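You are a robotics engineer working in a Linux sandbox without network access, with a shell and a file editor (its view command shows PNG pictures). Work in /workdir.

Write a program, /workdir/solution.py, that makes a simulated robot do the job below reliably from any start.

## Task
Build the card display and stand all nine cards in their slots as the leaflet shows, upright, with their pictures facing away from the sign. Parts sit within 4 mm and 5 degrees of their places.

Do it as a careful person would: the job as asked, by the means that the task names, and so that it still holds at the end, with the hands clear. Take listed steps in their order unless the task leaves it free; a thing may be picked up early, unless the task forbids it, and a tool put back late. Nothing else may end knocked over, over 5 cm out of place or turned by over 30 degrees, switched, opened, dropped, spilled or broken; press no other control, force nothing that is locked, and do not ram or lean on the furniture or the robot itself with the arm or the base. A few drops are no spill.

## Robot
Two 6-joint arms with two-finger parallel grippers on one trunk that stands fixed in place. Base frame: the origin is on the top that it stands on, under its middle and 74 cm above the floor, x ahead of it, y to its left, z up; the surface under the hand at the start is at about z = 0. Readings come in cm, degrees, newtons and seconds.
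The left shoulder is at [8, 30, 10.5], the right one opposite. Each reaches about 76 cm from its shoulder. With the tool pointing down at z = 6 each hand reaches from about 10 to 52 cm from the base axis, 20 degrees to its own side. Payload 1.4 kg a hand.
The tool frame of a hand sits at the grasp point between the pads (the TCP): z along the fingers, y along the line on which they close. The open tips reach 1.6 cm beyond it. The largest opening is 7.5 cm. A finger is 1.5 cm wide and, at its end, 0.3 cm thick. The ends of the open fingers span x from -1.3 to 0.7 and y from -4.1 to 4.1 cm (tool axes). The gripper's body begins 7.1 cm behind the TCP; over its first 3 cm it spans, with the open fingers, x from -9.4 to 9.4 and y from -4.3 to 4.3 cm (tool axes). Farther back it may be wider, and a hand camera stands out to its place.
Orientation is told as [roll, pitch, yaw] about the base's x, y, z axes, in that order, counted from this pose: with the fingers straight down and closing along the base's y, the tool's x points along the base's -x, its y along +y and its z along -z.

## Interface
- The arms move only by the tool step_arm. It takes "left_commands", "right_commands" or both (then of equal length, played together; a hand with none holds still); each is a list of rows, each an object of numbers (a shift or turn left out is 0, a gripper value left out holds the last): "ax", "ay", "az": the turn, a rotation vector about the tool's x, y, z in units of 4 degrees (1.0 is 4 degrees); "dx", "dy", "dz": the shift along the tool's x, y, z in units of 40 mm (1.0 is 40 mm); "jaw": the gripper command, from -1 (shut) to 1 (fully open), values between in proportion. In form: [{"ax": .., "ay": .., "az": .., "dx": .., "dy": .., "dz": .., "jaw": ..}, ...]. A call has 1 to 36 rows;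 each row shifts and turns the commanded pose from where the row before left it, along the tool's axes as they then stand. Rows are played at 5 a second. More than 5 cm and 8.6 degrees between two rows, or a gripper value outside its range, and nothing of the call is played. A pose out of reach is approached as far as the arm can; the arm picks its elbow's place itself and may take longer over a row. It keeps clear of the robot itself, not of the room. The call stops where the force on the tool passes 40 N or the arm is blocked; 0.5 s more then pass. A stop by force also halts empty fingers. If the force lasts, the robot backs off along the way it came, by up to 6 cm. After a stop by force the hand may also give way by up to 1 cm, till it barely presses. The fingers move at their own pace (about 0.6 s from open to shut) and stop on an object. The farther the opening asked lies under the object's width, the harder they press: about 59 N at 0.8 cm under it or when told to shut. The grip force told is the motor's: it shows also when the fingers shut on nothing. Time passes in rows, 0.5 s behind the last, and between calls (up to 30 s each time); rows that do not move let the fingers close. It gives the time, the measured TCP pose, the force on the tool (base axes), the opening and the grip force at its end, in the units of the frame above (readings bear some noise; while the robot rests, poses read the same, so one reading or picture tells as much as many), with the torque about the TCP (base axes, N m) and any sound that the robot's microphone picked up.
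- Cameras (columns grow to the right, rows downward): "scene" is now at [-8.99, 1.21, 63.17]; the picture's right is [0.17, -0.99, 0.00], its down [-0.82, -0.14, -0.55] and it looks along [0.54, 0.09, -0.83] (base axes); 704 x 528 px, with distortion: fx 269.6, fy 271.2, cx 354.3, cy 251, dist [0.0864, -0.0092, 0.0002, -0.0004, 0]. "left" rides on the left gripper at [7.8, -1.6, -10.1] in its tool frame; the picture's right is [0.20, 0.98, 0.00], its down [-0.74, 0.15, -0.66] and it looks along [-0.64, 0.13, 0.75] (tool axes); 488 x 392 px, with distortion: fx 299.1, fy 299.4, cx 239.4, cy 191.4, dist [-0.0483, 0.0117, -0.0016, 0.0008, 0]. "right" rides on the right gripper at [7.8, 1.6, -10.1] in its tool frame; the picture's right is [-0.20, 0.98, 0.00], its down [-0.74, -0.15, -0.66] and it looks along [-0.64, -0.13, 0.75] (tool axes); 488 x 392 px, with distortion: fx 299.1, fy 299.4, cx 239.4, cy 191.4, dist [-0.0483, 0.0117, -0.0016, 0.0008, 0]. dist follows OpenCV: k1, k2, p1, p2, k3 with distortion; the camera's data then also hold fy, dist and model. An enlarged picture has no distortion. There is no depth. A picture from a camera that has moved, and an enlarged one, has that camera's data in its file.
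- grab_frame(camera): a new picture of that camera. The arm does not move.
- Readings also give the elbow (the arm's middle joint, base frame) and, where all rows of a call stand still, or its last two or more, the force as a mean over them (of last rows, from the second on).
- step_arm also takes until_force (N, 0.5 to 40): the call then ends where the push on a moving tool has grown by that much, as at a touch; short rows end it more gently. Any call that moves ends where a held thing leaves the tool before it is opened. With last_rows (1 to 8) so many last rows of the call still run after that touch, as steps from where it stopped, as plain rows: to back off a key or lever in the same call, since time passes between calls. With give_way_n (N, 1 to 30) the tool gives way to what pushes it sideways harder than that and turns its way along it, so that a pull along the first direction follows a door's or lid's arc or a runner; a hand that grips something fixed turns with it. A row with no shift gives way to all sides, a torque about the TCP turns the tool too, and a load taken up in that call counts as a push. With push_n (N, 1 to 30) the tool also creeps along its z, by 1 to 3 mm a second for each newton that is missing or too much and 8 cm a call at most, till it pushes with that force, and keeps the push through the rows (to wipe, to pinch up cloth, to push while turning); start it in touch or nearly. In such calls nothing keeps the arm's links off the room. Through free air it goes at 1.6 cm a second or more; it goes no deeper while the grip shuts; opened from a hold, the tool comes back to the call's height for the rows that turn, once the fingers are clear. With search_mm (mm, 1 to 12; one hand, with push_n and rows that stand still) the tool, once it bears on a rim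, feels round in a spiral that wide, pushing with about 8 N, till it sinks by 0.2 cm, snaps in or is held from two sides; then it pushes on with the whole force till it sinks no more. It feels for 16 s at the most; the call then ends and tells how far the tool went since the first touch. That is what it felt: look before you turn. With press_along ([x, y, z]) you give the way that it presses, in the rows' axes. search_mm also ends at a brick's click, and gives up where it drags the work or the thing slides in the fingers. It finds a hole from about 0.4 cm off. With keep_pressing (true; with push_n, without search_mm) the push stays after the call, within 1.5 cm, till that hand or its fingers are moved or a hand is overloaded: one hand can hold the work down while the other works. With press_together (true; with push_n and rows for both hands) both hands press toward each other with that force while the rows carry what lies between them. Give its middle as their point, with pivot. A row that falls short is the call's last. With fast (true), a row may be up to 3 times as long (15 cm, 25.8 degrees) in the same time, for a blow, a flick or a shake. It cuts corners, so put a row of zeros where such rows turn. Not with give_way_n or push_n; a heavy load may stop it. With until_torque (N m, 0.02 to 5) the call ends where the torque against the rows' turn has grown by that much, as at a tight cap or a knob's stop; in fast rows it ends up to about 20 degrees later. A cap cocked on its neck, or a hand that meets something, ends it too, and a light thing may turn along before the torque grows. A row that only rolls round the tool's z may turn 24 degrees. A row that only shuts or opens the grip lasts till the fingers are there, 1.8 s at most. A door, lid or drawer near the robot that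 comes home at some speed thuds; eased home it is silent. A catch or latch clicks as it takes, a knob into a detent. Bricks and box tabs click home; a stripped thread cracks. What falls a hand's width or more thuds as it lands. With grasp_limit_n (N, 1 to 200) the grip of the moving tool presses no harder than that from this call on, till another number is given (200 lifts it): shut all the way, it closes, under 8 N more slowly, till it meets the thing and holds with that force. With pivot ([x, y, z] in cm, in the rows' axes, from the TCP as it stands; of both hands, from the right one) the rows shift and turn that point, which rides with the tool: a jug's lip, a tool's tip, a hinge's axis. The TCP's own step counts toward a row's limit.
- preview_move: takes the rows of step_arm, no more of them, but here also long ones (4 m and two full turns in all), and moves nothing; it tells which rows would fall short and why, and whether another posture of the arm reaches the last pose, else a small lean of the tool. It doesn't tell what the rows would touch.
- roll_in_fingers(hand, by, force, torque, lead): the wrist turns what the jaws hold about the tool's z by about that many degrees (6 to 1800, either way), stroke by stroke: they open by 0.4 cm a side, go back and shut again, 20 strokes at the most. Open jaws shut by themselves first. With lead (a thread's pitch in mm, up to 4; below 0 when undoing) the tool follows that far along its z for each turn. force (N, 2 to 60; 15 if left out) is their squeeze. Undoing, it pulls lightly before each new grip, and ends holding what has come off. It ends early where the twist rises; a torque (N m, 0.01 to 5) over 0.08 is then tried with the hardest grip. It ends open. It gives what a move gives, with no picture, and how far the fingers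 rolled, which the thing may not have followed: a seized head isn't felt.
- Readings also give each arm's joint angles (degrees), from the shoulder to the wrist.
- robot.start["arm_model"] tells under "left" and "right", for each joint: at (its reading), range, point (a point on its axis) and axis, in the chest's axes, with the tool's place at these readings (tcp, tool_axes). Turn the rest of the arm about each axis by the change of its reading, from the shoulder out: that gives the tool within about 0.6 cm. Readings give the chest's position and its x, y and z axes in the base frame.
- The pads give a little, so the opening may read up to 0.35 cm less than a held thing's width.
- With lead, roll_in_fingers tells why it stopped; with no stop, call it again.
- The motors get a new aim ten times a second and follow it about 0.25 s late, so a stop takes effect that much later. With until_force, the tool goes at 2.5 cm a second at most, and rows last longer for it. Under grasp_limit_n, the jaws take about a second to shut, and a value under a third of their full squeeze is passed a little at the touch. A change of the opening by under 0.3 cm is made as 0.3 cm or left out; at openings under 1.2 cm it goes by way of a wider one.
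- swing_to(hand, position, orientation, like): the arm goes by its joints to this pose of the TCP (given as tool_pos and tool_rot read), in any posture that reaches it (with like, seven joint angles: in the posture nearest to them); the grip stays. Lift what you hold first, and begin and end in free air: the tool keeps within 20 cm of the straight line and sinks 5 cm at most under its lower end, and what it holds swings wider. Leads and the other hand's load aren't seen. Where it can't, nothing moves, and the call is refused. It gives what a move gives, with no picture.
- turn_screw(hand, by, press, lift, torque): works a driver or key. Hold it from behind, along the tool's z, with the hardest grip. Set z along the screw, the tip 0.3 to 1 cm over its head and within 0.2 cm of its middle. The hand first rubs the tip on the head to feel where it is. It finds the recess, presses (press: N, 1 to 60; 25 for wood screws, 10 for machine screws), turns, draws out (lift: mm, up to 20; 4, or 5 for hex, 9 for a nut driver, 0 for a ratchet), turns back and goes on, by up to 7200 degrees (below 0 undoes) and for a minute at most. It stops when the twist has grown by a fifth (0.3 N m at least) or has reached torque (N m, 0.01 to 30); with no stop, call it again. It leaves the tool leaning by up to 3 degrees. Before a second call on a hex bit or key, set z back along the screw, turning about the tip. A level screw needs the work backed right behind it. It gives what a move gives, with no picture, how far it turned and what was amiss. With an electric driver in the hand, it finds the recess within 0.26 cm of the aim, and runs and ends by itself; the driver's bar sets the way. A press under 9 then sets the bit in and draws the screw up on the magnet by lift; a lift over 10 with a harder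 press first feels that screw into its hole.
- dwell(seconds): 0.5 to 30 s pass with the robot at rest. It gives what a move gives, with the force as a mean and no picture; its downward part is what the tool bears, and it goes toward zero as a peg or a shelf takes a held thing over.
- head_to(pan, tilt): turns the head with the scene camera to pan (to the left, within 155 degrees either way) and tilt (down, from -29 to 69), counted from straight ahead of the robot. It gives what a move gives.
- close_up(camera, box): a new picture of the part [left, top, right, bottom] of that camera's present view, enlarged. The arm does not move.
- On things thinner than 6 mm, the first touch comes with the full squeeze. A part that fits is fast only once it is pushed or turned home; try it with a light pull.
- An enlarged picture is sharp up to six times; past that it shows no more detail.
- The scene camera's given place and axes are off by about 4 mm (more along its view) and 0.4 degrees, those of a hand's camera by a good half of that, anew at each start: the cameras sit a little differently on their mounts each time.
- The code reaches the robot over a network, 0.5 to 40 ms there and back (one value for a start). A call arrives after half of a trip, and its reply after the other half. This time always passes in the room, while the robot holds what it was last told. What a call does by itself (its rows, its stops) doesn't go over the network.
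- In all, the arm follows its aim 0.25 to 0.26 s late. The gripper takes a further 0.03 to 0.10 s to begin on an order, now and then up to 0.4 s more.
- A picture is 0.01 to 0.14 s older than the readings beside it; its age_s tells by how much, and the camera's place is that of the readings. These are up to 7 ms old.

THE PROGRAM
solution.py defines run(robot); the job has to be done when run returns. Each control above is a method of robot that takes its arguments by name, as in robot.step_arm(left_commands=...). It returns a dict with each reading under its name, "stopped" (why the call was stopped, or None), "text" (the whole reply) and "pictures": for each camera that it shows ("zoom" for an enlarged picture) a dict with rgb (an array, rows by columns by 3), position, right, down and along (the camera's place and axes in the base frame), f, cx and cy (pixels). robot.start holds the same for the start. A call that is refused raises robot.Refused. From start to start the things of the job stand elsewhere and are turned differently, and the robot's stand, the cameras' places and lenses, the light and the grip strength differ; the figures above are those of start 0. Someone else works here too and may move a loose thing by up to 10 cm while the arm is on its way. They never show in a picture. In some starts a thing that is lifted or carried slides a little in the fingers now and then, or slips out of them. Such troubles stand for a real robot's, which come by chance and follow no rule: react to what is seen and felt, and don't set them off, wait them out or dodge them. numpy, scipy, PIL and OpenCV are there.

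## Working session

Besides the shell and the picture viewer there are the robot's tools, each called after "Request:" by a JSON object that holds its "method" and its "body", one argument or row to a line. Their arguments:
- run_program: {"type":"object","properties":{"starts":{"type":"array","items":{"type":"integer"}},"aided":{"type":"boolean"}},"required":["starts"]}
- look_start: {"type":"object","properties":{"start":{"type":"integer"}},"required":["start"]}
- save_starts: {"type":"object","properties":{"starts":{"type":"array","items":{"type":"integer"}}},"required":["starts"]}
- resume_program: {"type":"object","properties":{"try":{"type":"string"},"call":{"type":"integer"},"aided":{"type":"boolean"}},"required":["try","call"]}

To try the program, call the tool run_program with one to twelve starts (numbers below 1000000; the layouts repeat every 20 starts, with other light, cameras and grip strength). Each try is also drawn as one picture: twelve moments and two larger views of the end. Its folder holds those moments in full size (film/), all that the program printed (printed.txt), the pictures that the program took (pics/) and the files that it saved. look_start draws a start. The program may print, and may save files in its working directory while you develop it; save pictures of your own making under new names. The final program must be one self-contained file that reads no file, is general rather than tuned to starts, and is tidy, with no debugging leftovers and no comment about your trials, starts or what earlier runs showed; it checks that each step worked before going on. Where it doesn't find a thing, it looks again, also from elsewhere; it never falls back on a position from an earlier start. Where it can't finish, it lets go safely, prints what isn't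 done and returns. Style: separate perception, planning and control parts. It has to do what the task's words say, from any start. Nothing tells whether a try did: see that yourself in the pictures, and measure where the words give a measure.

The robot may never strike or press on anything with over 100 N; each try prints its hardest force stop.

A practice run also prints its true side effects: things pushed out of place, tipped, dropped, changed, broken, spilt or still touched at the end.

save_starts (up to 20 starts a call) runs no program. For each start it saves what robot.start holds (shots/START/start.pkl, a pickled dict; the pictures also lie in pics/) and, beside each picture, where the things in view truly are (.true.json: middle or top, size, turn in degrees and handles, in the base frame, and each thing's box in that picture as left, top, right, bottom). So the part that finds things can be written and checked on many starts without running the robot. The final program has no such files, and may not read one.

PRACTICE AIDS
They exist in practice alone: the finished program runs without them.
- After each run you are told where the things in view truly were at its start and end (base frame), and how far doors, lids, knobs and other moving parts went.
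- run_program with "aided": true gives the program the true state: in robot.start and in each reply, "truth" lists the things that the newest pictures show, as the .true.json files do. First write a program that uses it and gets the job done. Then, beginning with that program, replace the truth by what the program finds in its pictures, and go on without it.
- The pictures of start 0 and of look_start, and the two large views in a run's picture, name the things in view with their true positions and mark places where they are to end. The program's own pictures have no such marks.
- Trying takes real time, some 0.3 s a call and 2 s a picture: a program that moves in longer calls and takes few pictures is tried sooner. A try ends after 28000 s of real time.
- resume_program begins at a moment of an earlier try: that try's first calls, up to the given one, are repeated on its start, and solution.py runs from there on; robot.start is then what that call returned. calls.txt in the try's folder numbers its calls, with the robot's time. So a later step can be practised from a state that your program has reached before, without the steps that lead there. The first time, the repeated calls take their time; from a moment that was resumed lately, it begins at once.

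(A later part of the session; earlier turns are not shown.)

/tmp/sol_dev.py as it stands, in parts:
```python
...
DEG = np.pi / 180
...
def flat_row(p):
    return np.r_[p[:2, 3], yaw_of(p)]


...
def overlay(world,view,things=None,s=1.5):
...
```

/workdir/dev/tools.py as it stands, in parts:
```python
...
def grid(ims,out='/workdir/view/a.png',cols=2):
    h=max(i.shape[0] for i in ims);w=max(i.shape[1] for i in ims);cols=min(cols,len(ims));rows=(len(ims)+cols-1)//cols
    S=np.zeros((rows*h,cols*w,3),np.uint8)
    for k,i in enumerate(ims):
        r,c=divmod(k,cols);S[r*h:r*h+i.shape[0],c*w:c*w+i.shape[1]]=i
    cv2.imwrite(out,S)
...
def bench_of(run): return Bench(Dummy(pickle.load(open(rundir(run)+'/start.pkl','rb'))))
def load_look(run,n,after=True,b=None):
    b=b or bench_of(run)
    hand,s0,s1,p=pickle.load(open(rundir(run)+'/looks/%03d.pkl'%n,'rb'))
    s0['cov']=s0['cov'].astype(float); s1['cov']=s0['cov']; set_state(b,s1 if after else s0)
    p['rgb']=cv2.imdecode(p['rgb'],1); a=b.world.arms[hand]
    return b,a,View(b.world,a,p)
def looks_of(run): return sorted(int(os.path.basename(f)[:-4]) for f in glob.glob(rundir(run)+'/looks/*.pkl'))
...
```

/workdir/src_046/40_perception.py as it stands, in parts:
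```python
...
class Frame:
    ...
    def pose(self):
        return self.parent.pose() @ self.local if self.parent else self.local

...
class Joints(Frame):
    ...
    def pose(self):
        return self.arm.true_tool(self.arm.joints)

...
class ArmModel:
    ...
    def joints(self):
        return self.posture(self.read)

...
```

Request:
{"method": "run_program", "body": {
  "starts": [44,47,48,60,67,68,57,62]
}}

```text
start 44: the program ran to its end; ended at 1774 s after 922 calls; force stops 0; side effects: none; picture: runs/047_start44/film.png
truly, at the start (base frame, cm): display base middle [45.9, -8.6, 2.5], turned 25.0 degrees; stepped side middle [22.6, 22.3, 6.2], turned 135.0 degrees; sign post middle [10.3, 9.4, 10.5], turned 135.0 degrees; stepped side middle [19.7, 25.1, 6.2], turned 135.0 degrees; sign post middle [10.5, 15.6, 10.5], turned 135.0 degrees; display sign middle [60.7, -23.0, 2.8], turned -138.0 degrees; card shelf middle [73.5, -37.3, 1.3], turned -138.0 degrees; red tree card middle [24.7, 15.1, 5.0], turned 135.0 degrees; blue star card middle [29.1, 7.0, 5.0], turned 135.0 degrees; yellow bauble card middle [17.1, 7.5, 5.0], turned 135.0 degrees; card shelf middle [69.1, -32.3, 1.3], turned -138.0 degrees; green heart card middle [36.7, 14.6, 5.0], turned 135.0 degrees; pink snowman card middle [28.6, 18.9, 5.0], turned 135.0 degrees; purple wreath card middle [32.9, 10.8, 5.0], turned 135.0 degrees; card shelf middle [64.7, -27.4, 1.3], turned -138.0 degrees; orange gift card middle [25.2, 3.2, 5.0], turned 135.0 degrees
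truly, at the end (base frame, cm): display base middle [41.1, -16.3, 2.5], turned 50.0 degrees; stepped side middle [50.0, -8.1, 6.3], turned 50.0 degrees; sign post middle [40.7, -4.9, 12.2], turned 33.0 degrees; stepped side middle [34.7, -26.6, 6.3], turned 50.0 degrees; sign post middle [29.8, -18.0, 12.2], turned 77.0 degrees; display sign middle [35.3, -11.5, 21.9], turned 50.0 degrees; card shelf middle [39.0, -14.5, 10.8], turned -130.0 degrees; red tree card middle [41.3, -25.8, 8.7], turned 51.0 degrees; blue star card middle [45.9, -20.1, 8.7], turned 51.0 degrees; yellow bauble card middle [50.5, -14.5, 8.7], turned 51.0 degrees; card shelf middle [42.4, -17.3, 7.8], turned -129.0 degrees; green heart card middle [37.9, -22.9, 11.7], turned 51.0 degrees; pink snowman card middle [42.5, -17.3, 11.7], turned 51.0 degrees; purple wreath card middle [47.0, -11.7, 11.7], turned 51.0 degrees; card shelf middle [45.9, -20.2, 4.8], turned -129.0 degrees; orange gift card middle [34.1, -20.0, 14.7], turned 51.0 degrees
undone 0 []

start 47: the program ran to its end; ended at 2223 s after 1151 calls; force stops 0; side effects: none; picture: runs/047_start47/film.png
truly, at the start (base frame, cm): display base middle [45.6, -6.1, 2.5], turned 59.0 degrees; stepped side middle [22.6, 22.3, 6.2], turned 135.0 degrees; sign post middle [10.3, 9.4, 10.5], turned 135.0 degrees; stepped side middle [19.7, 25.1, 6.2], turned 135.0 degrees; sign post middle [10.5, 15.6, 10.5], turned 135.0 degrees; display sign middle [61.1, -24.7, 2.8], turned -136.0 degrees; card shelf middle [74.5, -38.5, 1.3], turned -136.0 degrees; red tree card middle [24.7, 15.1, 5.0], turned 135.0 degrees; blue star card middle [29.1, 7.0, 5.0], turned 135.0 degrees; yellow bauble card middle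 [17.1, 7.5, 5.0], turned 135.0 degrees; card shelf middle [69.9, -33.7, 1.3], turned -136.0 degrees; green heart card middle [36.7, 14.6, 5.0], turned 135.0 degrees; pink snowman card middle [28.6, 18.9, 5.0], turned 135.0 degrees; purple wreath card middle [32.9, 10.8, 5.0], turned 135.0 degrees; card shelf middle [65.3, -29.0, 1.3], turned -136.0 degrees; orange gift card middle [25.2, 3.2, 5.0], turned 135.0 degrees
truly, at the end (base frame, cm): display base middle [40.5, -12.2, 2.5], turned 58.0 degrees; stepped side middle [35.6, -23.3, 6.3], turned 58.0 degrees; sign post middle [38.6, -0.9, 12.2], turned 57.0 degrees; stepped side middle [48.4, -2.9, 6.3], turned 58.0 degrees; sign post middle [29.5, -15.4, 12.2], turned 31.0 degrees; display sign middle [34.0, -8.1, 21.9], turned 58.0 degrees; card shelf middle [38.2, -10.7, 10.8], turned -122.0 degrees; red tree card middle [42.1, -21.6, 8.7], turned 58.0 degrees; blue star card middle [45.9, -15.4, 8.7], turned 58.0 degrees; yellow bauble card middle [49.7, -9.1, 8.7], turned 58.0 degrees; card shelf middle [42.1, -13.1, 7.8], turned -122.0 degrees; green heart card middle [38.2, -19.3, 11.7], turned 58.0 degrees; pink snowman card middle [42.2, -13.0, 11.7], turned 58.0 degrees; purple wreath card middle [46.0, -6.8, 11.7], turned 58.0 degrees; card shelf middle [45.8, -15.4, 4.8], turned -122.0 degrees; orange gift card middle [34.4, -16.9, 14.7], turned 58.0 degrees
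undone 0 []

start 48: the program ran to its end; ended at 2415 s after 1338 calls; force stops 0; side effects: none; picture: runs/047_start48/film.png
truly, at the start (base frame, cm): display base middle [43.1, -10.7, 2.5], turned 129.0 degrees; stepped side middle [22.6, 22.3, 6.2], turned 135.0 degrees; sign post middle [10.3, 9.4, 10.5], turned 135.0 degrees; stepped side middle [19.7, 25.1, 6.2], turned 135.0 degrees; sign post middle [10.5, 15.6, 10.5], turned 135.0 degrees; display sign middle [58.7, -24.0, 2.8], turned -135.0 degrees; card shelf middle [72.3, -37.5, 1.3], turned -135.0 degrees; red tree card middle [24.7, 15.1, 5.0], turned 135.0 degrees; blue star card middle [29.1, 7.0, 5.0], turned 135.0 degrees; yellow bauble card middle [17.1, 7.5, 5.0], turned 135.0 degrees; card shelf middle [67.7, -32.9, 1.3], turned -135.0 degrees; green heart card middle [36.7, 14.6, 5.0], turned 135.0 degrees; pink snowman card middle [28.6, 18.9, 5.0], turned 135.0 degrees; purple wreath card middle [32.9, 10.8, 5.0], turned 135.0 degrees; card shelf middle [63.0, -28.2, 1.3], turned -135.0 degrees; orange gift card middle [25.2, 3.2, 5.0], turned 135.0 degrees
truly, at the end (base frame, cm): display base middle [40.4, -12.1, 2.5], turned 60.0 degrees; stepped side middle [47.9, -2.6, 6.3], turned 60.0 degrees; sign post middle [38.0, -1.0, 12.2], turned 57.0 degrees; sign post middle [29.5, -15.7, 12.2], turned 1.0 degrees; display sign middle [33.8, -8.4, 21.9], turned 60.0 degrees; card shelf middle [37.9, -10.8, 10.8], turned -120.0 degrees; red tree card middle [42.2, -21.5, 8.7], turned 60.0 degrees; blue star card middle [45.7, -15.3, 8.7], turned 60.0 degrees; yellow bauble card middle [49.4, -8.9, 8.7], turned 61.0 degrees; card shelf middle [41.9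, -13.0, 7.8], turned -120.0 degrees; green heart card middle [38.3, -19.3, 11.7], turned 60.0 degrees; pink snowman card middle [42.0, -12.9, 11.7], turned 60.0 degrees; purple wreath card middle [45.5, -6.6, 11.7], turned 60.0 degrees; card shelf middle [45.7, -15.2, 4.8], turned -120.0 degrees; orange gift card middle [34.3, -17.0, 14.7], turned 59.0 degrees; teal snowflake card middle [38.0, -10.7, 14.7], turned 60.0 degrees
undone 0 []

start 60: the program ran to its end; ended at 2233 s after 1210 calls; force stops 0; side effects: none; picture: runs/047_start60/film.png
truly, at the start (base frame, cm): display base middle [45.8, -7.0, 2.5], turned -123.0 degrees; stepped side middle [22.7, 22.2, 6.2], turned 135.0 degrees; sign post middle [10.5, 9.3, 10.5], turned 135.0 degrees; stepped side middle [19.9, 25.1, 6.2], turned 135.0 degrees; sign post middle [10.7, 15.6, 10.5], turned 135.0 degrees; display sign middle [61.2, -25.2, 2.8], turned -127.0 degrees; card shelf middle [76.5, -36.7, 1.3], turned -127.0 degrees; red tree card middle [24.9, 15.1, 5.0], turned 135.0 degrees; blue star card middle [29.3, 7.0, 5.0], turned 135.0 degrees; yellow bauble card middle [17.3, 7.4, 5.0], turned 135.0 degrees; card shelf middle [71.3, -32.8, 1.3], turned -127.0 degrees; green heart card middle [36.9, 14.7, 5.0], turned 135.0 degrees; pink snowman card middle [28.8, 18.9, 5.0], turned 135.0 degrees; purple wreath card middle [33.1, 10.8, 5.0], turned 135.0 degrees; card shelf middle [66.0, -28.8, 1.3], turned -127.0 degrees; orange gift card middle [25.5, 3.2, 5.0], turned 135.0 degrees
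truly, at the end (base frame, cm): display base middle [41.4, -15.9, 2.5], turned 51.0 degrees; stepped side middle [50.3, -7.7, 6.3], turned 51.0 degrees; sign post middle [40.9, -4.5, 12.2], turned 93.0 degrees; stepped side middle [35.1, -26.3, 6.3], turned 51.0 degrees; sign post middle [30.1, -17.7, 12.2], turned 5.0 degrees; display sign middle [35.5, -11.1, 21.9], turned 51.0 degrees; card shelf middle [39.3, -14.1, 10.8], turned -129.0 degrees; red tree card middle [41.8, -25.4, 8.7], turned 51.0 degrees; blue star card middle [46.3, -19.9, 8.7], turned 51.0 degrees; yellow bauble card middle [50.8, -14.2, 8.7], turned 51.0 degrees; card shelf middle [42.8, -17.0, 7.8], turned -129.0 degrees; green heart card middle [38.2, -22.7, 11.7], turned 51.0 degrees; pink snowman card middle [42.8, -16.9, 11.7], turned 51.0 degrees; purple wreath card middle [47.2, -11.1, 11.6], turned 51.0 degrees; card shelf middle [46.3, -19.8, 4.8], turned -129.0 degrees; orange gift card middle [34.8, -19.8, 14.7], turned 51.0 degrees
undone 0 []

start 67: the program ran to its end; ended at 2040 s after 1045 calls; force stops 0; side effects: none; picture: runs/047_start67/film.png
truly, at the start (base frame, cm): display base middle [45.6, -6.1, 2.5], turned 59.0 degrees; stepped side middle [22.6, 22.3, 6.2], turned 135.0 degrees; sign post middle [10.3, 9.4, 10.5], turned 135.0 degrees; stepped side middle [19.7, 25.1, 6.2], turned 135.0 degrees; sign post middle [10.5, 15.6, 10.5], turned 135.0 degrees; display sign middle [61.1, -24.7, 2.8], turned -136.0 degrees; card shelf middle [74.5, -38.5, 1.3], turned -136.0 degrees; red tree card middle [24.7, 15.1, 5.0], turned 135.0 degrees; blue star card middle [29.1, 7.0, 5.0], turned 135.0 degrees; yellow bauble card middle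 [17.1, 7.5, 5.0], turned 135.0 degrees; card shelf middle [69.9, -33.7, 1.3], turned -136.0 degrees; green heart card middle [36.7, 14.6, 5.0], turned 135.0 degrees; pink snowman card middle [28.6, 18.9, 5.0], turned 135.0 degrees; purple wreath card middle [32.9, 10.8, 5.0], turned 135.0 degrees; card shelf middle [65.3, -29.0, 1.3], turned -136.0 degrees; orange gift card middle [25.2, 3.2, 5.0], turned 135.0 degrees
truly, at the end (base frame, cm): display base middle [40.6, -12.4, 2.5], turned 58.0 degrees; stepped side middle [48.4, -3.2, 6.3], turned 58.0 degrees; sign post middle [38.7, -1.2, 12.2], turned 43.0 degrees; stepped side middle [35.7, -23.5, 6.3], turned 58.0 degrees; sign post middle [29.6, -15.6, 12.2], turned -5.0 degrees; display sign middle [34.1, -8.4, 21.9], turned 58.0 degrees; card shelf middle [38.3, -10.9, 10.8], turned -122.0 degrees; red tree card middle [42.1, -21.8, 8.7], turned 58.0 degrees; blue star card middle [45.9, -15.7, 8.7], turned 58.0 degrees; yellow bauble card middle [49.8, -9.4, 8.7], turned 58.0 degrees; card shelf middle [42.1, -13.3, 7.8], turned -122.0 degrees; green heart card middle [38.3, -19.4, 11.7], turned 58.0 degrees; pink snowman card middle [42.2, -13.2, 11.7], turned 58.0 degrees; purple wreath card middle [46.1, -7.0, 11.7], turned 58.0 degrees; card shelf middle [45.8, -15.7, 4.8], turned -122.0 degrees; orange gift card middle [34.4, -17.0, 14.7], turned 58.0 degrees
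undone 0 []

start 68: the program ran to its end; ended at 2459 s after 1239 calls; force stops 0; side effects: none; picture: runs/047_start68/film.png
truly, at the start (base frame, cm): display base middle [43.1, -10.7, 2.5], turned 129.0 degrees; stepped side middle [22.6, 22.3, 6.2], turned 135.0 degrees; sign post middle [10.3, 9.4, 10.5], turned 135.0 degrees; stepped side middle [19.7, 25.1, 6.2], turned 135.0 degrees; sign post middle [10.5, 15.6, 10.5], turned 135.0 degrees; display sign middle [58.7, -24.0, 2.8], turned -135.0 degrees; card shelf middle [72.3, -37.5, 1.3], turned -135.0 degrees; red tree card middle [24.7, 15.1, 5.0], turned 135.0 degrees; blue star card middle [29.1, 7.0, 5.0], turned 135.0 degrees; yellow bauble card middle [17.1, 7.5, 5.0], turned 135.0 degrees; card shelf middle [67.7, -32.9, 1.3], turned -135.0 degrees; green heart card middle [36.7, 14.6, 5.0], turned 135.0 degrees; pink snowman card middle [28.6, 18.9, 5.0], turned 135.0 degrees; purple wreath card middle [32.9, 10.8, 5.0], turned 135.0 degrees; card shelf middle [63.0, -28.2, 1.3], turned -135.0 degrees; orange gift card middle [25.2, 3.2, 5.0], turned 135.0 degrees
truly, at the end (base frame, cm): display base middle [40.2, -11.8, 2.5], turned 61.0 degrees; stepped side middle [47.6, -2.2, 6.3], turned 61.0 degrees; sign post middle [37.7, -0.6, 12.2], turned 43.0 degrees; sign post middle [29.4, -15.5, 12.2], turned -2.0 degrees; display sign middle [33.6, -8.0, 21.9], turned 61.0 degrees; card shelf middle [37.8, -10.3, 10.8], turned -119.0 degrees; red tree card middle [42.0, -21.2, 8.7], turned 61.0 degrees; blue star card middle [45.7, -14.7, 8.7], turned 61.0 degrees; yellow bauble card middle [49.2, -8.3, 8.7], turned 61.0 degrees; card shelf middle [41.7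, -12.5, 7.8], turned -119.0 degrees; green heart card middle [37.9, -18.8, 11.7], turned 60.0 degrees; pink snowman card middle [41.8, -12.5, 11.7], turned 61.0 degrees; purple wreath card middle [45.3, -6.2, 11.7], turned 61.0 degrees; card shelf middle [45.6, -14.7, 4.8], turned -119.0 degrees; orange gift card middle [34.3, -16.7, 14.7], turned 61.0 degrees; teal snowflake card middle [37.9, -10.3, 14.7], turned 61.0 degrees
undone 0 []

start 57: the program ran to its end; ended at 2090 s after 1145 calls; force stops 0; side effects: none; picture: runs/047_start57/film.png
truly, at the start (base frame, cm): display base middle [43.8, -11.6, 2.5], turned 134.0 degrees; stepped side middle [24.0, 21.7, 6.2], turned 132.0 degrees; sign post middle [11.1, 9.4, 10.5], turned 132.0 degrees; stepped side middle [21.3, 24.7, 6.2], turned 132.0 degrees; sign post middle [11.7, 15.6, 10.5], turned 132.0 degrees; display sign middle [59.5, -23.4, 2.8], turned -135.0 degrees; card shelf middle [73.1, -36.9, 1.3], turned -135.0 degrees; red tree card middle [25.8, 14.5, 5.0], turned 132.0 degrees; blue star card middle [29.8, 6.1, 5.0], turned 132.0 degrees; yellow bauble card middle [17.8, 7.2, 5.0], turned 132.0 degrees; card shelf middle [68.4, -32.3, 1.3], turned -135.0 degrees; green heart card middle [37.8, 13.4, 5.0], turned 132.0 degrees; pink snowman card middle [29.8, 18.1, 5.0], turned 132.0 degrees; purple wreath card middle [33.8, 9.8, 5.0], turned 132.0 degrees; card shelf middle [63.7, -27.6, 1.3], turned -135.0 degrees; orange gift card middle [25.8, 2.5, 5.0], turned 132.0 degrees
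truly, at the end (base frame, cm): display base middle [41.3, -15.1, 2.5], turned 53.0 degrees; stepped side middle [49.9, -6.5, 6.3], turned 53.0 degrees; sign post middle [40.4, -3.7, 12.2], turned 37.0 degrees; stepped side middle [35.5, -25.7, 6.3], turned 53.0 degrees; sign post middle [30.1, -17.3, 12.2], turned 21.0 degrees; display sign middle [35.2, -10.5, 21.9], turned 53.0 degrees; card shelf middle [39.2, -13.4, 10.8], turned -127.0 degrees; red tree card middle [42.0, -24.6, 8.7], turned 53.0 degrees; blue star card middle [46.4, -18.7, 8.7], turned 53.0 degrees; yellow bauble card middle [50.6, -13.0, 8.7], turned 53.0 degrees; card shelf middle [42.8, -16.1, 7.8], turned -127.0 degrees; green heart card middle [38.4, -21.9, 11.7], turned 53.0 degrees; pink snowman card middle [42.7, -15.9, 11.7], turned 53.0 degrees; purple wreath card middle [47.3, -10.2, 11.7], turned 53.0 degrees; card shelf middle [46.3, -18.8, 4.8], turned -127.0 degrees; orange gift card middle [34.9, -19.2, 14.7], turned 53.0 degrees
undone 0 []

start 62: the program ran to its end; ended at 2117 s after 1043 calls; force stops 0; side effects: none; picture: runs/047_start62/film.png
truly, at the start (base frame, cm): display base middle [42.0, -10.4, 2.5], turned 139.0 degrees; stepped side middle [22.6, 22.3, 6.2], turned 135.0 degrees; sign post middle [10.3, 9.4, 10.5], turned 135.0 degrees; stepped side middle [19.7, 25.1, 6.2], turned 135.0 degrees; sign post middle [10.5, 15.6, 10.5], turned 135.0 degrees; display sign middle [61.3, -21.2, 2.8], turned -140.0 degrees; card shelf middle [73.7, -35.9, 1.3], turned -140.0 degrees; red tree card middle [24.7, 15.1, 5.0], turned 135.0 degrees; blue star card middle [29.1, 7.0, 5.0], turned 135.0 degrees; yellow bauble card middle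 [17.1, 7.5, 5.0], turned 135.0 degrees; card shelf middle [69.4, -30.8, 1.3], turned -140.0 degrees; green heart card middle [36.7, 14.6, 5.0], turned 135.0 degrees; pink snowman card middle [28.6, 18.9, 5.0], turned 135.0 degrees; purple wreath card middle [32.9, 10.8, 5.0], turned 135.0 degrees; card shelf middle [65.2, -25.8, 1.3], turned -140.0 degrees; orange gift card middle [25.2, 3.2, 5.0], turned 135.0 degrees
truly, at the end (base frame, cm): display base middle [40.4, -15.5, 2.5], turned 53.0 degrees; stepped side middle [49.0, -6.9, 6.3], turned 53.0 degrees; sign post middle [39.4, -4.1, 12.2], turned 38.0 degrees; stepped side middle [34.6, -26.1, 6.3], turned 53.0 degrees; sign post middle [29.2, -17.8, 12.2], turned 81.0 degrees; display sign middle [34.3, -11.0, 21.9], turned 53.0 degrees; card shelf middle [38.2, -13.7, 10.8], turned -127.0 degrees; red tree card middle [41.1, -24.9, 8.7], turned 54.0 degrees; blue star card middle [45.5, -19.1, 8.7], turned 53.0 degrees; yellow bauble card middle [49.8, -13.3, 8.7], turned 53.0 degrees; card shelf middle [41.8, -16.4, 7.8], turned -127.0 degrees; green heart card middle [37.5, -22.4, 11.7], turned 53.0 degrees; pink snowman card middle [41.8, -16.4, 11.7], turned 53.0 degrees; purple wreath card middle [46.1, -10.6, 11.7], turned 53.0 degrees; card shelf middle [45.4, -19.1, 4.8], turned -127.0 degrees; orange gift card middle [33.7, -19.4, 14.7], turned 54.0 degrees
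undone 0 []
```

```bash
cd /workdir; for s in 44 47 48 60 67 68 57 62; do echo "== $s"; grep -E "^leaflet|TROUBLE|!!|found|reseat" runs/047_start$s/log.txt | sed 's/np.float64//g; s/array//g' | cut -c1-150; echo "straighten $(grep -c '^straighten' runs/047_start$s/log.txt) raked $(grep -c raked runs/047_start$s/log.txt) retries $(grep 'lined up' runs/047_start$s/log.txt | grep -vc ' 0 [TF]')"; done
```

```text
== 44
leaflet [ 51.65 -50.29 140.5 ] [ 51.06 -49.58 139.79] ((112.0), (0.922352708876133), (52.90350339412689))
leaflet [ 51.03 -49.92 140.06] [ 51.33 -49.96 140.25] ((121.0), (0.6795274339739449), (27.77281951084733))
leaflet [ 51.33 -49.96 140.25] [ 51.33 -49.96 140.25] None
leaflet [ 51.33 -49.96 140.25] [ 51.22 -49.71 140.16] ((164.0), (0.9446246013408754), (81.11843461990357))
TROUBLE Astray the sign is not where it should be
straighten 1 raked 1 retries 2
== 47
leaflet [ 49.67 -41.76 132.05] [ 49.68 -41.81 131.97] ((125.0), (0.8730702365040779), (52.88377956300973))
leaflet [ 50.02 -42.13 132.41] [ 49.72 -41.96 132.51] ((130.0), (0.7883644773409917), (43.98738205432892))
leaflet [ 49.71 -41.91 132.56] [ 49.53 -41.94 132.71] ((143.0), (0.8086510555414886), (51.28710094243287))
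leaflet stroke 120 [4.4 4.8 3.  2.9 2.6 4.5 1.9 3.5 4.8 1.9 4.5 5.3] [-0.25  0.12 -0.96]
leaflet [ 47.32 -43.12 140.2 ] [ 46.72 -43.68 139.14] ((111.0), (0.7755477104906563), (36.13579586446285))
leaflet [ 46.72 -43.69 139.13] [ 46.6  -43.82 139.31] ((150.0), (0.6029956987996896), (22.94935481995344))
leaflet [ 46.6  -43.82 139.31] [ 46.72 -43.35 139.43] ((109.0), (0.7952376010767911), (37.63089851737023))
TROUBLE Stopped the right arm was stopped: stopped in row 14 (right hand): the held thing left the tool; the commanded pose is now the measured one
found sign [ 62.04 -25.36   0.19] [0.   0.01 1.  ] 0.0 was [ 61.61 -24.88   5.92] 0.963963963963964
straighten 4 raked 2 retries 3
== 48
leaflet [ 50.07 -44.64 124.59] [ 50.16 -45.43 124.76] ((131.0), (0.8491979554750537), (52.294932167232034))
leaflet [ 50.32 -45.14 125.4 ] [ 50.46 -45.29 125.4 ] ((104.0), (0.8318566909919565), (39.713095863163474))
leaflet stroke 118 [6.1 5.3 2.5 4.1 2.7 3.9 2.4 2.3 4.4 2.4 3.7 5.4] [-0.52  0.22 -0.82]
leaflet [ 48.07 -45.95 132.72] [ 48.07 -45.95 132.72] None
leaflet [ 48.07 -45.95 132.72] [ 47.54 -44.97 132.32] ((156.0), (0.8169035292588748), (57.236950564384465))
TROUBLE Astray the shelf is not where it should be
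TROUBLE Astray the shelf is not where it should be
TROUBLE Trouble the black card cannot be reached with this grip
TROUBLE Trouble the right arm cannot reach
reseat purple card ('right', ([-1.2,  0. ,  7.3]), ([ 0.5 ,  0.  , -0.87]))
straighten 3 raked 2 retries 18
== 60
leaflet [ 47.79 -45.7  129.19] [ 47.51 -45.57 129.12] ((139.0), (0.9838010424332653), (74.19834489822388))
TROUBLE Trouble things do not stay where they are
leaflet [ 47.69 -45.74 129.3 ] [ 47.43 -45.61 129.21] ((154.0), (0.9537411277944391), (77.57613368034362))
leaflet [ 47.37 -45.85 129.2 ] [ 47.6  -45.87 129.43] ((134.0), (0.9600961248376476), (68.35288072824478))
leaflet stroke 149 [5.5 5.  3.  3.9 2.7 4.4 2.1 3.6 4.7 2.1 4.8 5.3] [-0.29  0.16 -0.94]
leaflet [ 45.22 -46.82 136.32] [ 44.88 -47.28 135.56] ((166.0), (0.7228915662650602), (45.3))
leaflet [ 44.89 -47.28 135.56] [ 45.09 -47.55 136.2 ] ((138.0), (0.7230559125326682), (37.681715929508215))
leaflet [ 45.09 -47.55 136.2 ] [ 44.9  -47.13 135.46] ((161.0), (0.8289248861881516), (61.00690667629241))
TROUBLE Trouble the black card cannot be reached with this grip
straighten 1 raked 2 retries 6
== 67
leaflet [ 49.8  -41.59 133.24] [ 49.3  -41.71 132.63] ((148.0), (0.8460398312356021), (58.61389502286911))
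leaflet [ 49.38 -41.73 132.82] [ 50.21 -42.97 132.48] ((109.0), (0.8671607702218611), (45.47052395418286))
leaflet stroke 133 [5.9 5.6 2.3 3.9 3.  3.7 2.2 3.5 4.1 2.2 4.5 4.9] [-0.31  0.23 -0.92]
leaflet [ 47.82 -44.   139.56] [ 46.32 -43.67 139.94] ((102.0), (0.8235294117647058), (38.099999999999994))
TROUBLE Astray the sign is not where it should be
straighten 3 raked 2 retries 0
== 68
leaflet [ 50.13 -44.63 125.13] [ 50.28 -44.85 124.99] ((167.0), (0.8085314420882813), (59.874750828742975))
leaflet [ 50.63 -44.78 125.14] [ 50.97 -45.61 125.02] ((190.0), (0.733737722245094), (53.910167226567864))
leaflet [ 50.97 -45.61 125.02] [ 57.25 -72.52 121.71] ((86.0), (0.6289481864592363), (15.389544035494325))
leaflet [ 57.25 -72.52 121.71] [ 51.06 -45.35 124.03] ((74.0), (0.8359008316151999), (28.556661539524793))
TROUBLE Trouble things do not stay where they are
leaflet [ 50.51 -44.5  125.94] [ 50.48 -45.58 125.37] ((154.0), (0.7764598440088621), (50.27481597736477))
leaflet [ 50.48 -45.58 125.37] [ 50.48 -45.58 125.37] None
leaflet [ 50.48 -45.58 125.37] [ 50.02 -44.84 125.64] ((97.0), (0.7786728146764421), (31.881263023614885))
leaflet [ 50.05 -44.91 125.32] [ 49.91 -44.38 125.09] ((190.0), (0.9006263566644568), (85.61900776624678))
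leaflet stroke 94 [5.6 6.3 2.6 3.8 3.4 4.  2.1 3.  4.4 2.1 4.7 5.2] [-0.44  0.14 -0.89]
leaflet [ 47.44 -45.25 132.2 ] [ 47.76 -46.54 131.51] ((143.0), (0.7431056682619598), (41.91411056146025))
leaflet [ 47.76 -46.55 131.51] [ 47.95 -45.74 131.86] ((119.0), (0.7968203946321952), (41.27162696123123))
leaflet [ 47.95 -45.74 131.86] [ 47.91 -46.46 131.42] ((157.0), (0.7343036026047294), (44.63566560894251))
TROUBLE Astray the shelf is not where it should be
TROUBLE Astray the blue card is not where it should be
straighten 4 raked 1 retries 5
== 57
leaflet [ 53.35 -46.89 134.33] [ 53.33 -46.94 134.25] ((175.0), (0.9558695558139256), (88.527172267437))
leaflet [ 53.59 -46.82 134.99] [ 53.24 -46.84 134.81] ((154.0), (0.9713813000685209), (80.2927202105522))
TROUBLE Astray the shelf is not where it should be
TROUBLE Astray the shelf is not where it should be
TROUBLE Astray the sign is not where it should be
straighten 4 raked 1 retries 2
== 62
leaflet [ 41.03 -39.77 145.01] [ 40.16 -39.66 144.49] ((132.0), (0.7630842215184009), (41.327117240428926))
leaflet [ 40.16 -39.66 144.49] [ 40.43 -39.03 143.36] ((120.0), (0.989179770151774), (64.70157241821288))
leaflet [ 40.43 -39.03 143.36] [ 40.89 -39.91 145.07] ((150.0), (0.7174425692359606), (40.11638538539409))
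leaflet [ 40.89 -39.91 145.07] [ 40.35 -39.14 143.05] ((146.0), (0.9278226035506758), (69.76210011839866))
straighten 3 raked 3 retries 1
```

View /workdir/runs/047_start47/film.png

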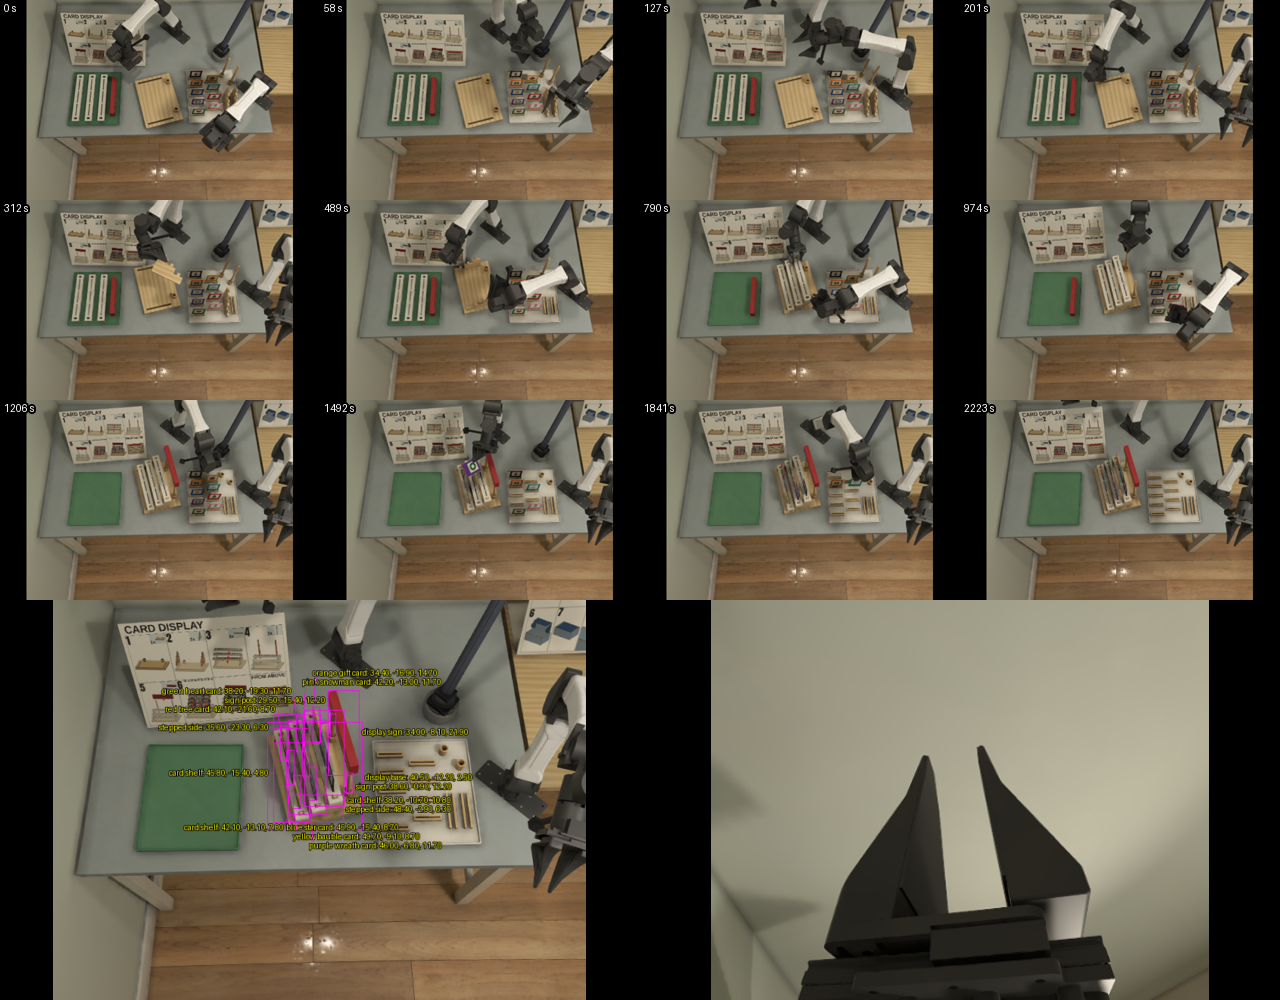

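```bash
cd /workdir; cat dev/lg.sh; for s in 44 67 57 48 68; do echo "== $s"; grep -B3 -A3 "TROUBLE Astray" runs/047_start$s/log.txt | grep -v "checkpoint\|doubt" | sed 's/np.float64//g; s/array//g; s/  */ /g' | cut -c1-170; done
```

```text
#!/bin/bash
# lg.sh run from-pattern nlines [all]
f=$(ls -d /workdir/runs/$1 /workdir/runs/$1_* 2>/dev/null | tail -1)/log.txt
if [ -z "$4" ]; then grep -v -e '^  \[' -e 'drag' -e doubt -e checkpoint -e '^> ' -e '^ *File' -e '^    ' $f; else grep -v -e drag -e checkpoint -e '^> ' -e '^ *File' -e '^    [^d]' $f; fi | sed 's/array//g; s/np.float64//g; s/  */ /g; s/\[ /[/g; s/\(\.[0-9][0-9]\)[0-9]*/\1/g' | cut -c1-160 | awk "/$2/{p=1} p" | head -$3
== 44
 in hand sign 0.0 [-0. 0. 0.] [ 0. -0. 0.]
 [458] look left z1.0 sign 61/0.45X
 in hand sign 0.0 [-0. 0. 0.] [ 0. -0. 0.]
TROUBLE Astray the sign is not where it should be
 closed 2.17 of 2.2
> fill t=63
plan sign -1.75 [('left', ([ 6.06, -0. , 2.09]), ([ 0.1 , -0. , 0.99])), ('right', ([0. , 0. , 2.2]), ([ 0.5 , 0. , -0.87]))]
== 67
 in hand sign 0.0 [0. 0. 0.] [-0. 0. -0.]
 [494] look left z1.0 sign 65/0.48X
 in hand sign 0.0 [0. 0. 0.] [-0. 0. -0.]
TROUBLE Astray the sign is not where it should be
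 closed 2.15 of 2.2
> fill t=70
plan sign -1.76 [('left', ([6.05, 0.02, 2.31]), ([ 0.1 , -0. , 0.99])), ('right', ([0. , 0. , 2.2]), ([ 0.59, 0. , -0.81]))]
== 57
 in hand shelf 0.0 [-0. -0. 0.] [ 0. -0. -0.]
 [334] look right z1.0 shelf 143/0.40X shelf 54/0.13X sign 56/0.14X
 in hand shelf 0.0 [0. 0. 0.] [-0. -0. 0.]
TROUBLE Astray the shelf is not where it should be
 closed 3.6 of 3.6
> fill t=42
plan middle shelf -0.41 [('right', ([-3.55, 0. , 2.07]), ([ 0.68, 0. , -0.74]))]
--
 in hand shelf 0.0 [ 0. -0. 0.] [ 0. -0. -0.]
 [340] look right z1.0 base 99/0.70 white tray 86/0.82 shelf 146/0.50X sign 27/0.96
 in hand shelf 0.0 [-0. 0. -0.] [0. 0. 0.]
TROUBLE Astray the shelf is not where it should be
 closed 3.6 of 3.6
> fill t=43
plan middle shelf -0.41 [('right', ([-3.55, 0. , 2.07]), ([ 0.68, 0. , -0.74]))]
--
 in hand sign 0.0 [ 0. 0. -0.] [0. 0. 0.]
 [544] look left z1.0 base 16/1.00 sign 54/0.37X
 in hand sign 0.0 [ 0. 0. -0.] [0. 0. 0.]
TROUBLE Astray the sign is not where it should be
 closed 2.18 of 2.2
> fill t=80
plan sign -1.76 [('left', ([ 5.97, -0. , 2.01]), ([-0., -0., 1.])), ('right', ([0. , 0. , 2.2]), ([ 0.59, 0. , -0.81]))]
== 48
rake 149 gap 0.34 slack 10.7 behind 1.50 swing 31 [-0.25 0.63 -0.74]
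 way 2.8 6
 [364] look right z1.0 shelf 230/0.13X
TROUBLE Astray the shelf is not where it should be
 way 2.8 5
 [368] look right z1.0 base 71/0.71 shelf 132/1.00 sign 72/0.89
> fill t=50
--
rake 109 gap 0.31 slack 12.7 behind 1.50 swing 31 [-0.17 0.75 -0.63]
 way 2.8 5
 [370] look right z1.0 shelf 57/0.16X
TROUBLE Astray the shelf is not where it should be
 way 2.8 5
 [374] look right z1.0 shelf 179/0.93
> fill t=52
== 68
rake 219 gap 0.35 slack 7.4 behind 1.05 swing 31 [-0.16 0.72 -0.68]
 way 2.8 5
 [377] look right z1.0 shelf 76/0.36X
TROUBLE Astray the shelf is not where it should be
 way 2.8 5
 [381] look right z1.0 shelf 125/0.95 sign 75/0.84
> fill t=67
--
> take t=106
 way 1.3 11
 [621] look right z1.0 base 10/0.13X white tray 521/0.63
TROUBLE Astray the blue card is not where it should be
 [625] look left z1.0 base 118/0.67 white tray 636/0.84
> fill t=111
plan blue card -1.95 [('right', ([-2.4, 0. , 3.5]), ([ 0.21, 0. , -0.98]))]
```

```bash
cd /workdir/dev; cat > t86.py <<'E'
from tools import *
ims=[]
for a in sys.argv[1:]:
    run,n=a.split(':'); b,arm,v=load_look('047_start'+run,int(n),True); im=overlay(b.world,v,None,1.0); cv2.putText(im,a,(5,15),0,.5,(255,255,0),1); ims.append(im)
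grid(ims,cols=3)
E
python3 t86.py 44:458 57:334 57:340 48:364 48:370 68:377
```

```text
(no output)
```

View /workdir/view/a.png

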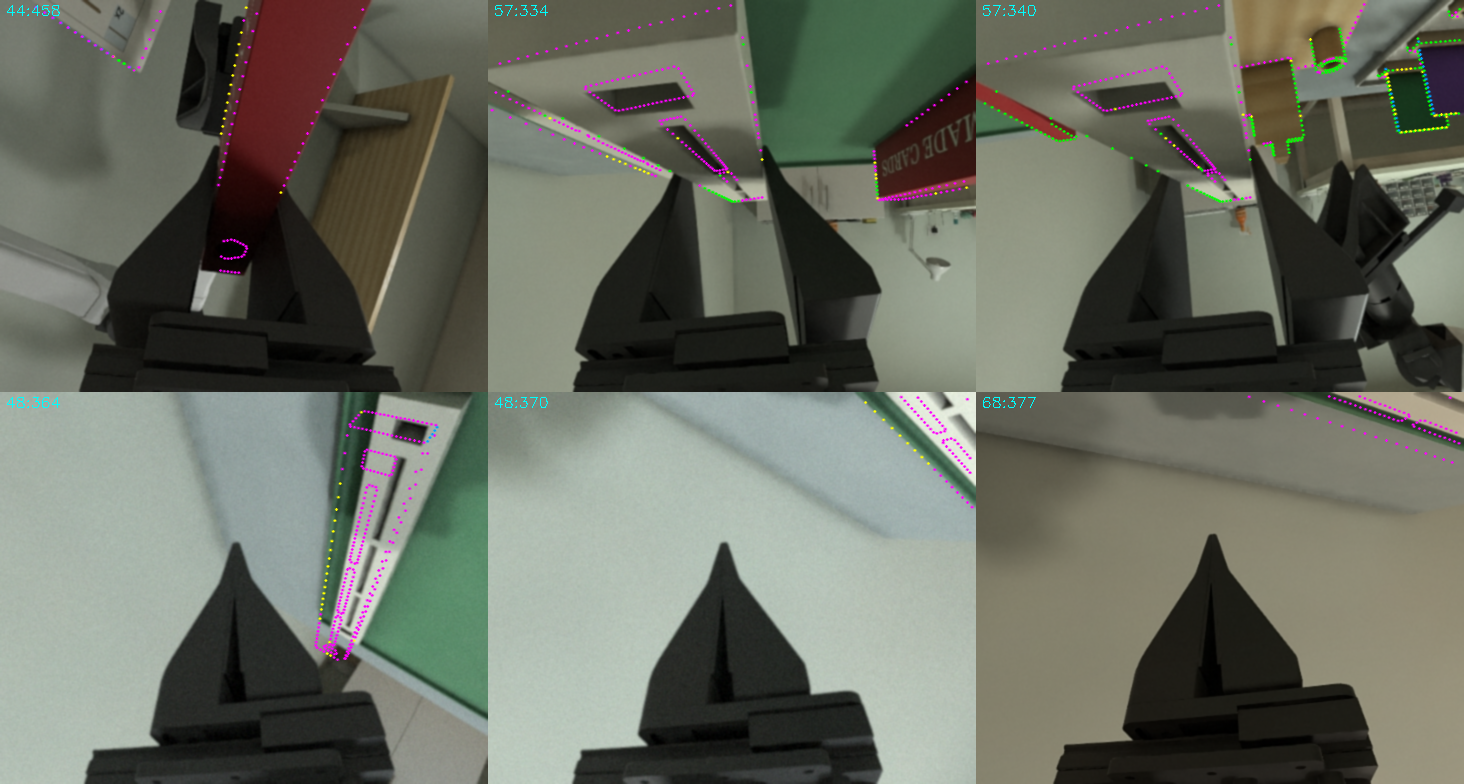

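```bash
cd /workdir/dev; cat > t87.py <<'E'
from tools import *
for run,ns in (('48',(355,380)),('68',(368,392))):
    b=bench_of('047_start'+run)
    for n in looks_of('047_start'+run):
        if ns[0]<=n<=ns[1]:
            b,arm,v=load_look('047_start'+run,n,True,b); s=b.shelves[2]
            print(run,n,arm.hand,arm.joints.round(0),(flat_row(s.pose())/[1,1,DEG]).round(2),s.pose()[2,3].round(2),np.sqrt(np.diag(b.world.covariance)[s.unknowns]).round(2))
E
python3 t87.py; cd ..; dev/lg.sh 047_start48 'plan back shelf' 22 all; sed -n 60,128p src/40_perception.py
```

```text
48 362 left [ 56.  -1. 105.  30.  92.  31.] [  72.32  -37.39 -134.98] 0.35 [0.   0.   0.   0.2  0.14 0.02]
48 364 right [-10.  55.  42.  43.  99. -66.] [  72.32  -37.39 -134.98] 0.35 [0.   0.   0.   0.2  0.14 0.02]
48 368 right [ -7.  12.  82.  52.  89. -63.] [  72.32  -37.4  -135.01] 0.34 [0.   0.   0.   0.2  0.14 0.02]
48 370 right [-10.  53.  43.  36. 107. -22.] [  72.32  -37.4  -135.01] 0.34 [0.   0.   0.   0.2  0.14 0.02]
48 374 right [-23.  14.  93.  33.  51.  -3.] [  72.32  -37.41 -135.  ] 0.34 [0.   0.   0.   0.2  0.14 0.02]
48 376 right [-10.  48.  52.  29. 107. -24.] [  72.32  -37.42 -135.  ] 0.34 [0.   0.   0.   0.2  0.14 0.02]
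68 375 right [ 44.  12.  90.  74. 125.  73.] [  72.44  -37.49 -134.79] 0.3 [0.   0.   0.   0.2  0.14 0.02]
68 377 right [-12.  55.  42.  38. 105.  -5.] [  72.44  -37.49 -134.79] 0.3 [0.   0.   0.   0.2  0.14 0.02]
68 381 right [ -4.  14.  71.  52. 104. -96.] [  72.44  -37.49 -134.82] 0.3 [0.   0.   0.   0.2  0.14 0.02]
68 383 right [-14.  49.  48.  33.  99.  -6.] [  72.44  -37.49 -134.82] 0.3 [0.   0.   0.   0.2  0.14 0.02]
68 392 right [  13.   13.  113.   -3.  117. -111.] [  70.53  -34.84 -158.19] 0.3 [0.   0.   0.   0.2  0.14 0.02]
plan back shelf -inf []
rake 149 gap 0.34 slack 10.7 behind 1.50 swing 31 [-0.25 0.63 -0.74]
 [364] look right z1.0 shelf 230/0.13X
TROUBLE Astray the shelf is not where it should be
 [368] look right z1.0 base 71/0.71 shelf 132/1.00 sign 72/0.89
plan back shelf -inf []
rake 109 gap 0.31 slack 12.7 behind 1.50 swing 31 [-0.17 0.75 -0.63]
 [370] look right z1.0 shelf 57/0.16X
TROUBLE Astray the shelf is not where it should be
 [374] look right z1.0 shelf 179/0.93
plan back shelf -inf []
rake 141 gap 0.38 slack 15.0 behind 1.65 swing 31 [-0.18 0.78 -0.61]
 [376] look right z1.0 shelf 65/0.98
 doubt 0.60
 approach right shelf way 20 moved [0. -0.01 0.01] match 0.98
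 tracked shelf 0.18 0.16 -> 0.95 0.74 [0.27 0.34 -0. ]
 [383] look right z1.0 shelf 127/0.95 sign 116/0.78
 raked [72.32 -37.41 -135. ] [70.61 -34.96 -157.12] [70.77 -34.72 -165. ]
plan back shelf -2.50 [('right', ([-10. , 0. , 1.95]), ([0.74, 0. , -0.67]))]
 [385] look right z1.0 shelf 126/0.96 sign 55/0.73
 doubt 0.45
 approach right shelf way 20 moved [-0.01 0.05 0. ] match 0.96
    """

    def __init__(self, world, start, hand):
        self.world, self.hand, self.chain = world, hand, Chain(start, hand)
        self.read, self.opening = read_pose(start[hand + "_tool_pos"], start[hand + "_tool_rot"]), OPEN
        self.given_camera = inverse(self.read) @ camera_pose(start["pictures"][hand])
        self.lens, self.balance = Lens(start["pictures"][hand]), np.ones(3)
        self.links = link_balls(np.sign(self.given_camera[1, 3]))
        self.mount = world.add(hand + " mount", None, pose(self.chain.foot), spread(0.6, 0.01, 3.0, 2.0))
        self.zeros = Joints(world, hand + " zeros", self.mount, self)
        self.tool = Joints(world, hand + " play", self.zeros, self)
        world.doubt(self.zeros, np.array([0.3, 0.5, 0.5, 3.5, 2.0, 3.0]))
        world.narrow(adjoint(inverse(self.read))[3:] @ world.twists(self.tool) / 0.2)
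        world.doubt(self.tool, JOINT_PLAY)
        self.camera = world.add(hand + " camera", self.tool, self.given_camera, spread(0.2, 0.2, 0.17, 0.3))

    def posture(self, read):
        """The true joint angles at which the tool's pose reads so."""
        return self.chain.solve(shifted(read, self.mount.local[:3, 3] - self.chain.foot)) + self.zeros.local + self.tool.local

    def reading(self, joints):
        return shifted(self.chain.tool(joints - self.zeros.local - self.tool.local), self.chain.foot - self.mount.local[:3, 3])

    @property
    def joints(self):
        return self.posture(self.read)

    def stand(self):
        result = self.mount.local.copy()
        result[:3, 3] = self.chain.foot - result[:3, :3] @ self.chain.foot
        return result

    def true_tool(self, joints):
        return self.stand() @ self.chain.tool(joints)

    def solve(self, tool):
        return self.chain.solve(inverse(self.stand()) @ tool)

    def slack(self, joints):
        """Degrees left to the nearest limit. The joints have limits, and so have their readings."""
        both = np.stack([joints, self.chain.solve(self.reading(joints))])
        low, high = np.array([TRUE_LOW, self.chain.low]), np.array([TRUE_HIGH, self.chain.high])
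        both = np.moveaxis(both, 0, -2)
        left = np.minimum(both - low, high - both)
        bends = both[..., 2] * DEG - self.chain.forearm_rise
        left[..., 2] = np.minimum(left[..., 2], 65 * (np.cos(LEAST_BENDS) - np.cos(bends)))
        return left.min((-2, -1))

    def held(self):
        return next((frame for frame in self.world.frames if frame.shape and frame.parent is self.tool), None)

    def load(self):
        """Points on what the arm carries, in its tool's frame."""
        part = self.held()
        return transform(part.local, part.shape.skin) if part else None

    def moved_to(self, read):
        """The part of the error that changes with posture is forgotten as the arm moves on."""
        way = np.abs(self.posture(read) - self.joints).max()
        self.read = read
        if way > 0.15:
            keep = 0.97 * np.exp(-way / 30)
            self.tool.local = self.tool.local * keep
            self.world.fade(self.tool, keep, JOINT_PLAY)

    def balls(self, joints, opening):
        """Balls (x, y, z, radius) in the world that cover the arm; the fingers' come last."""
        frames = self.chain.links(joints)[0]
        parts = self.links + [finger_balls(opening)]
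```

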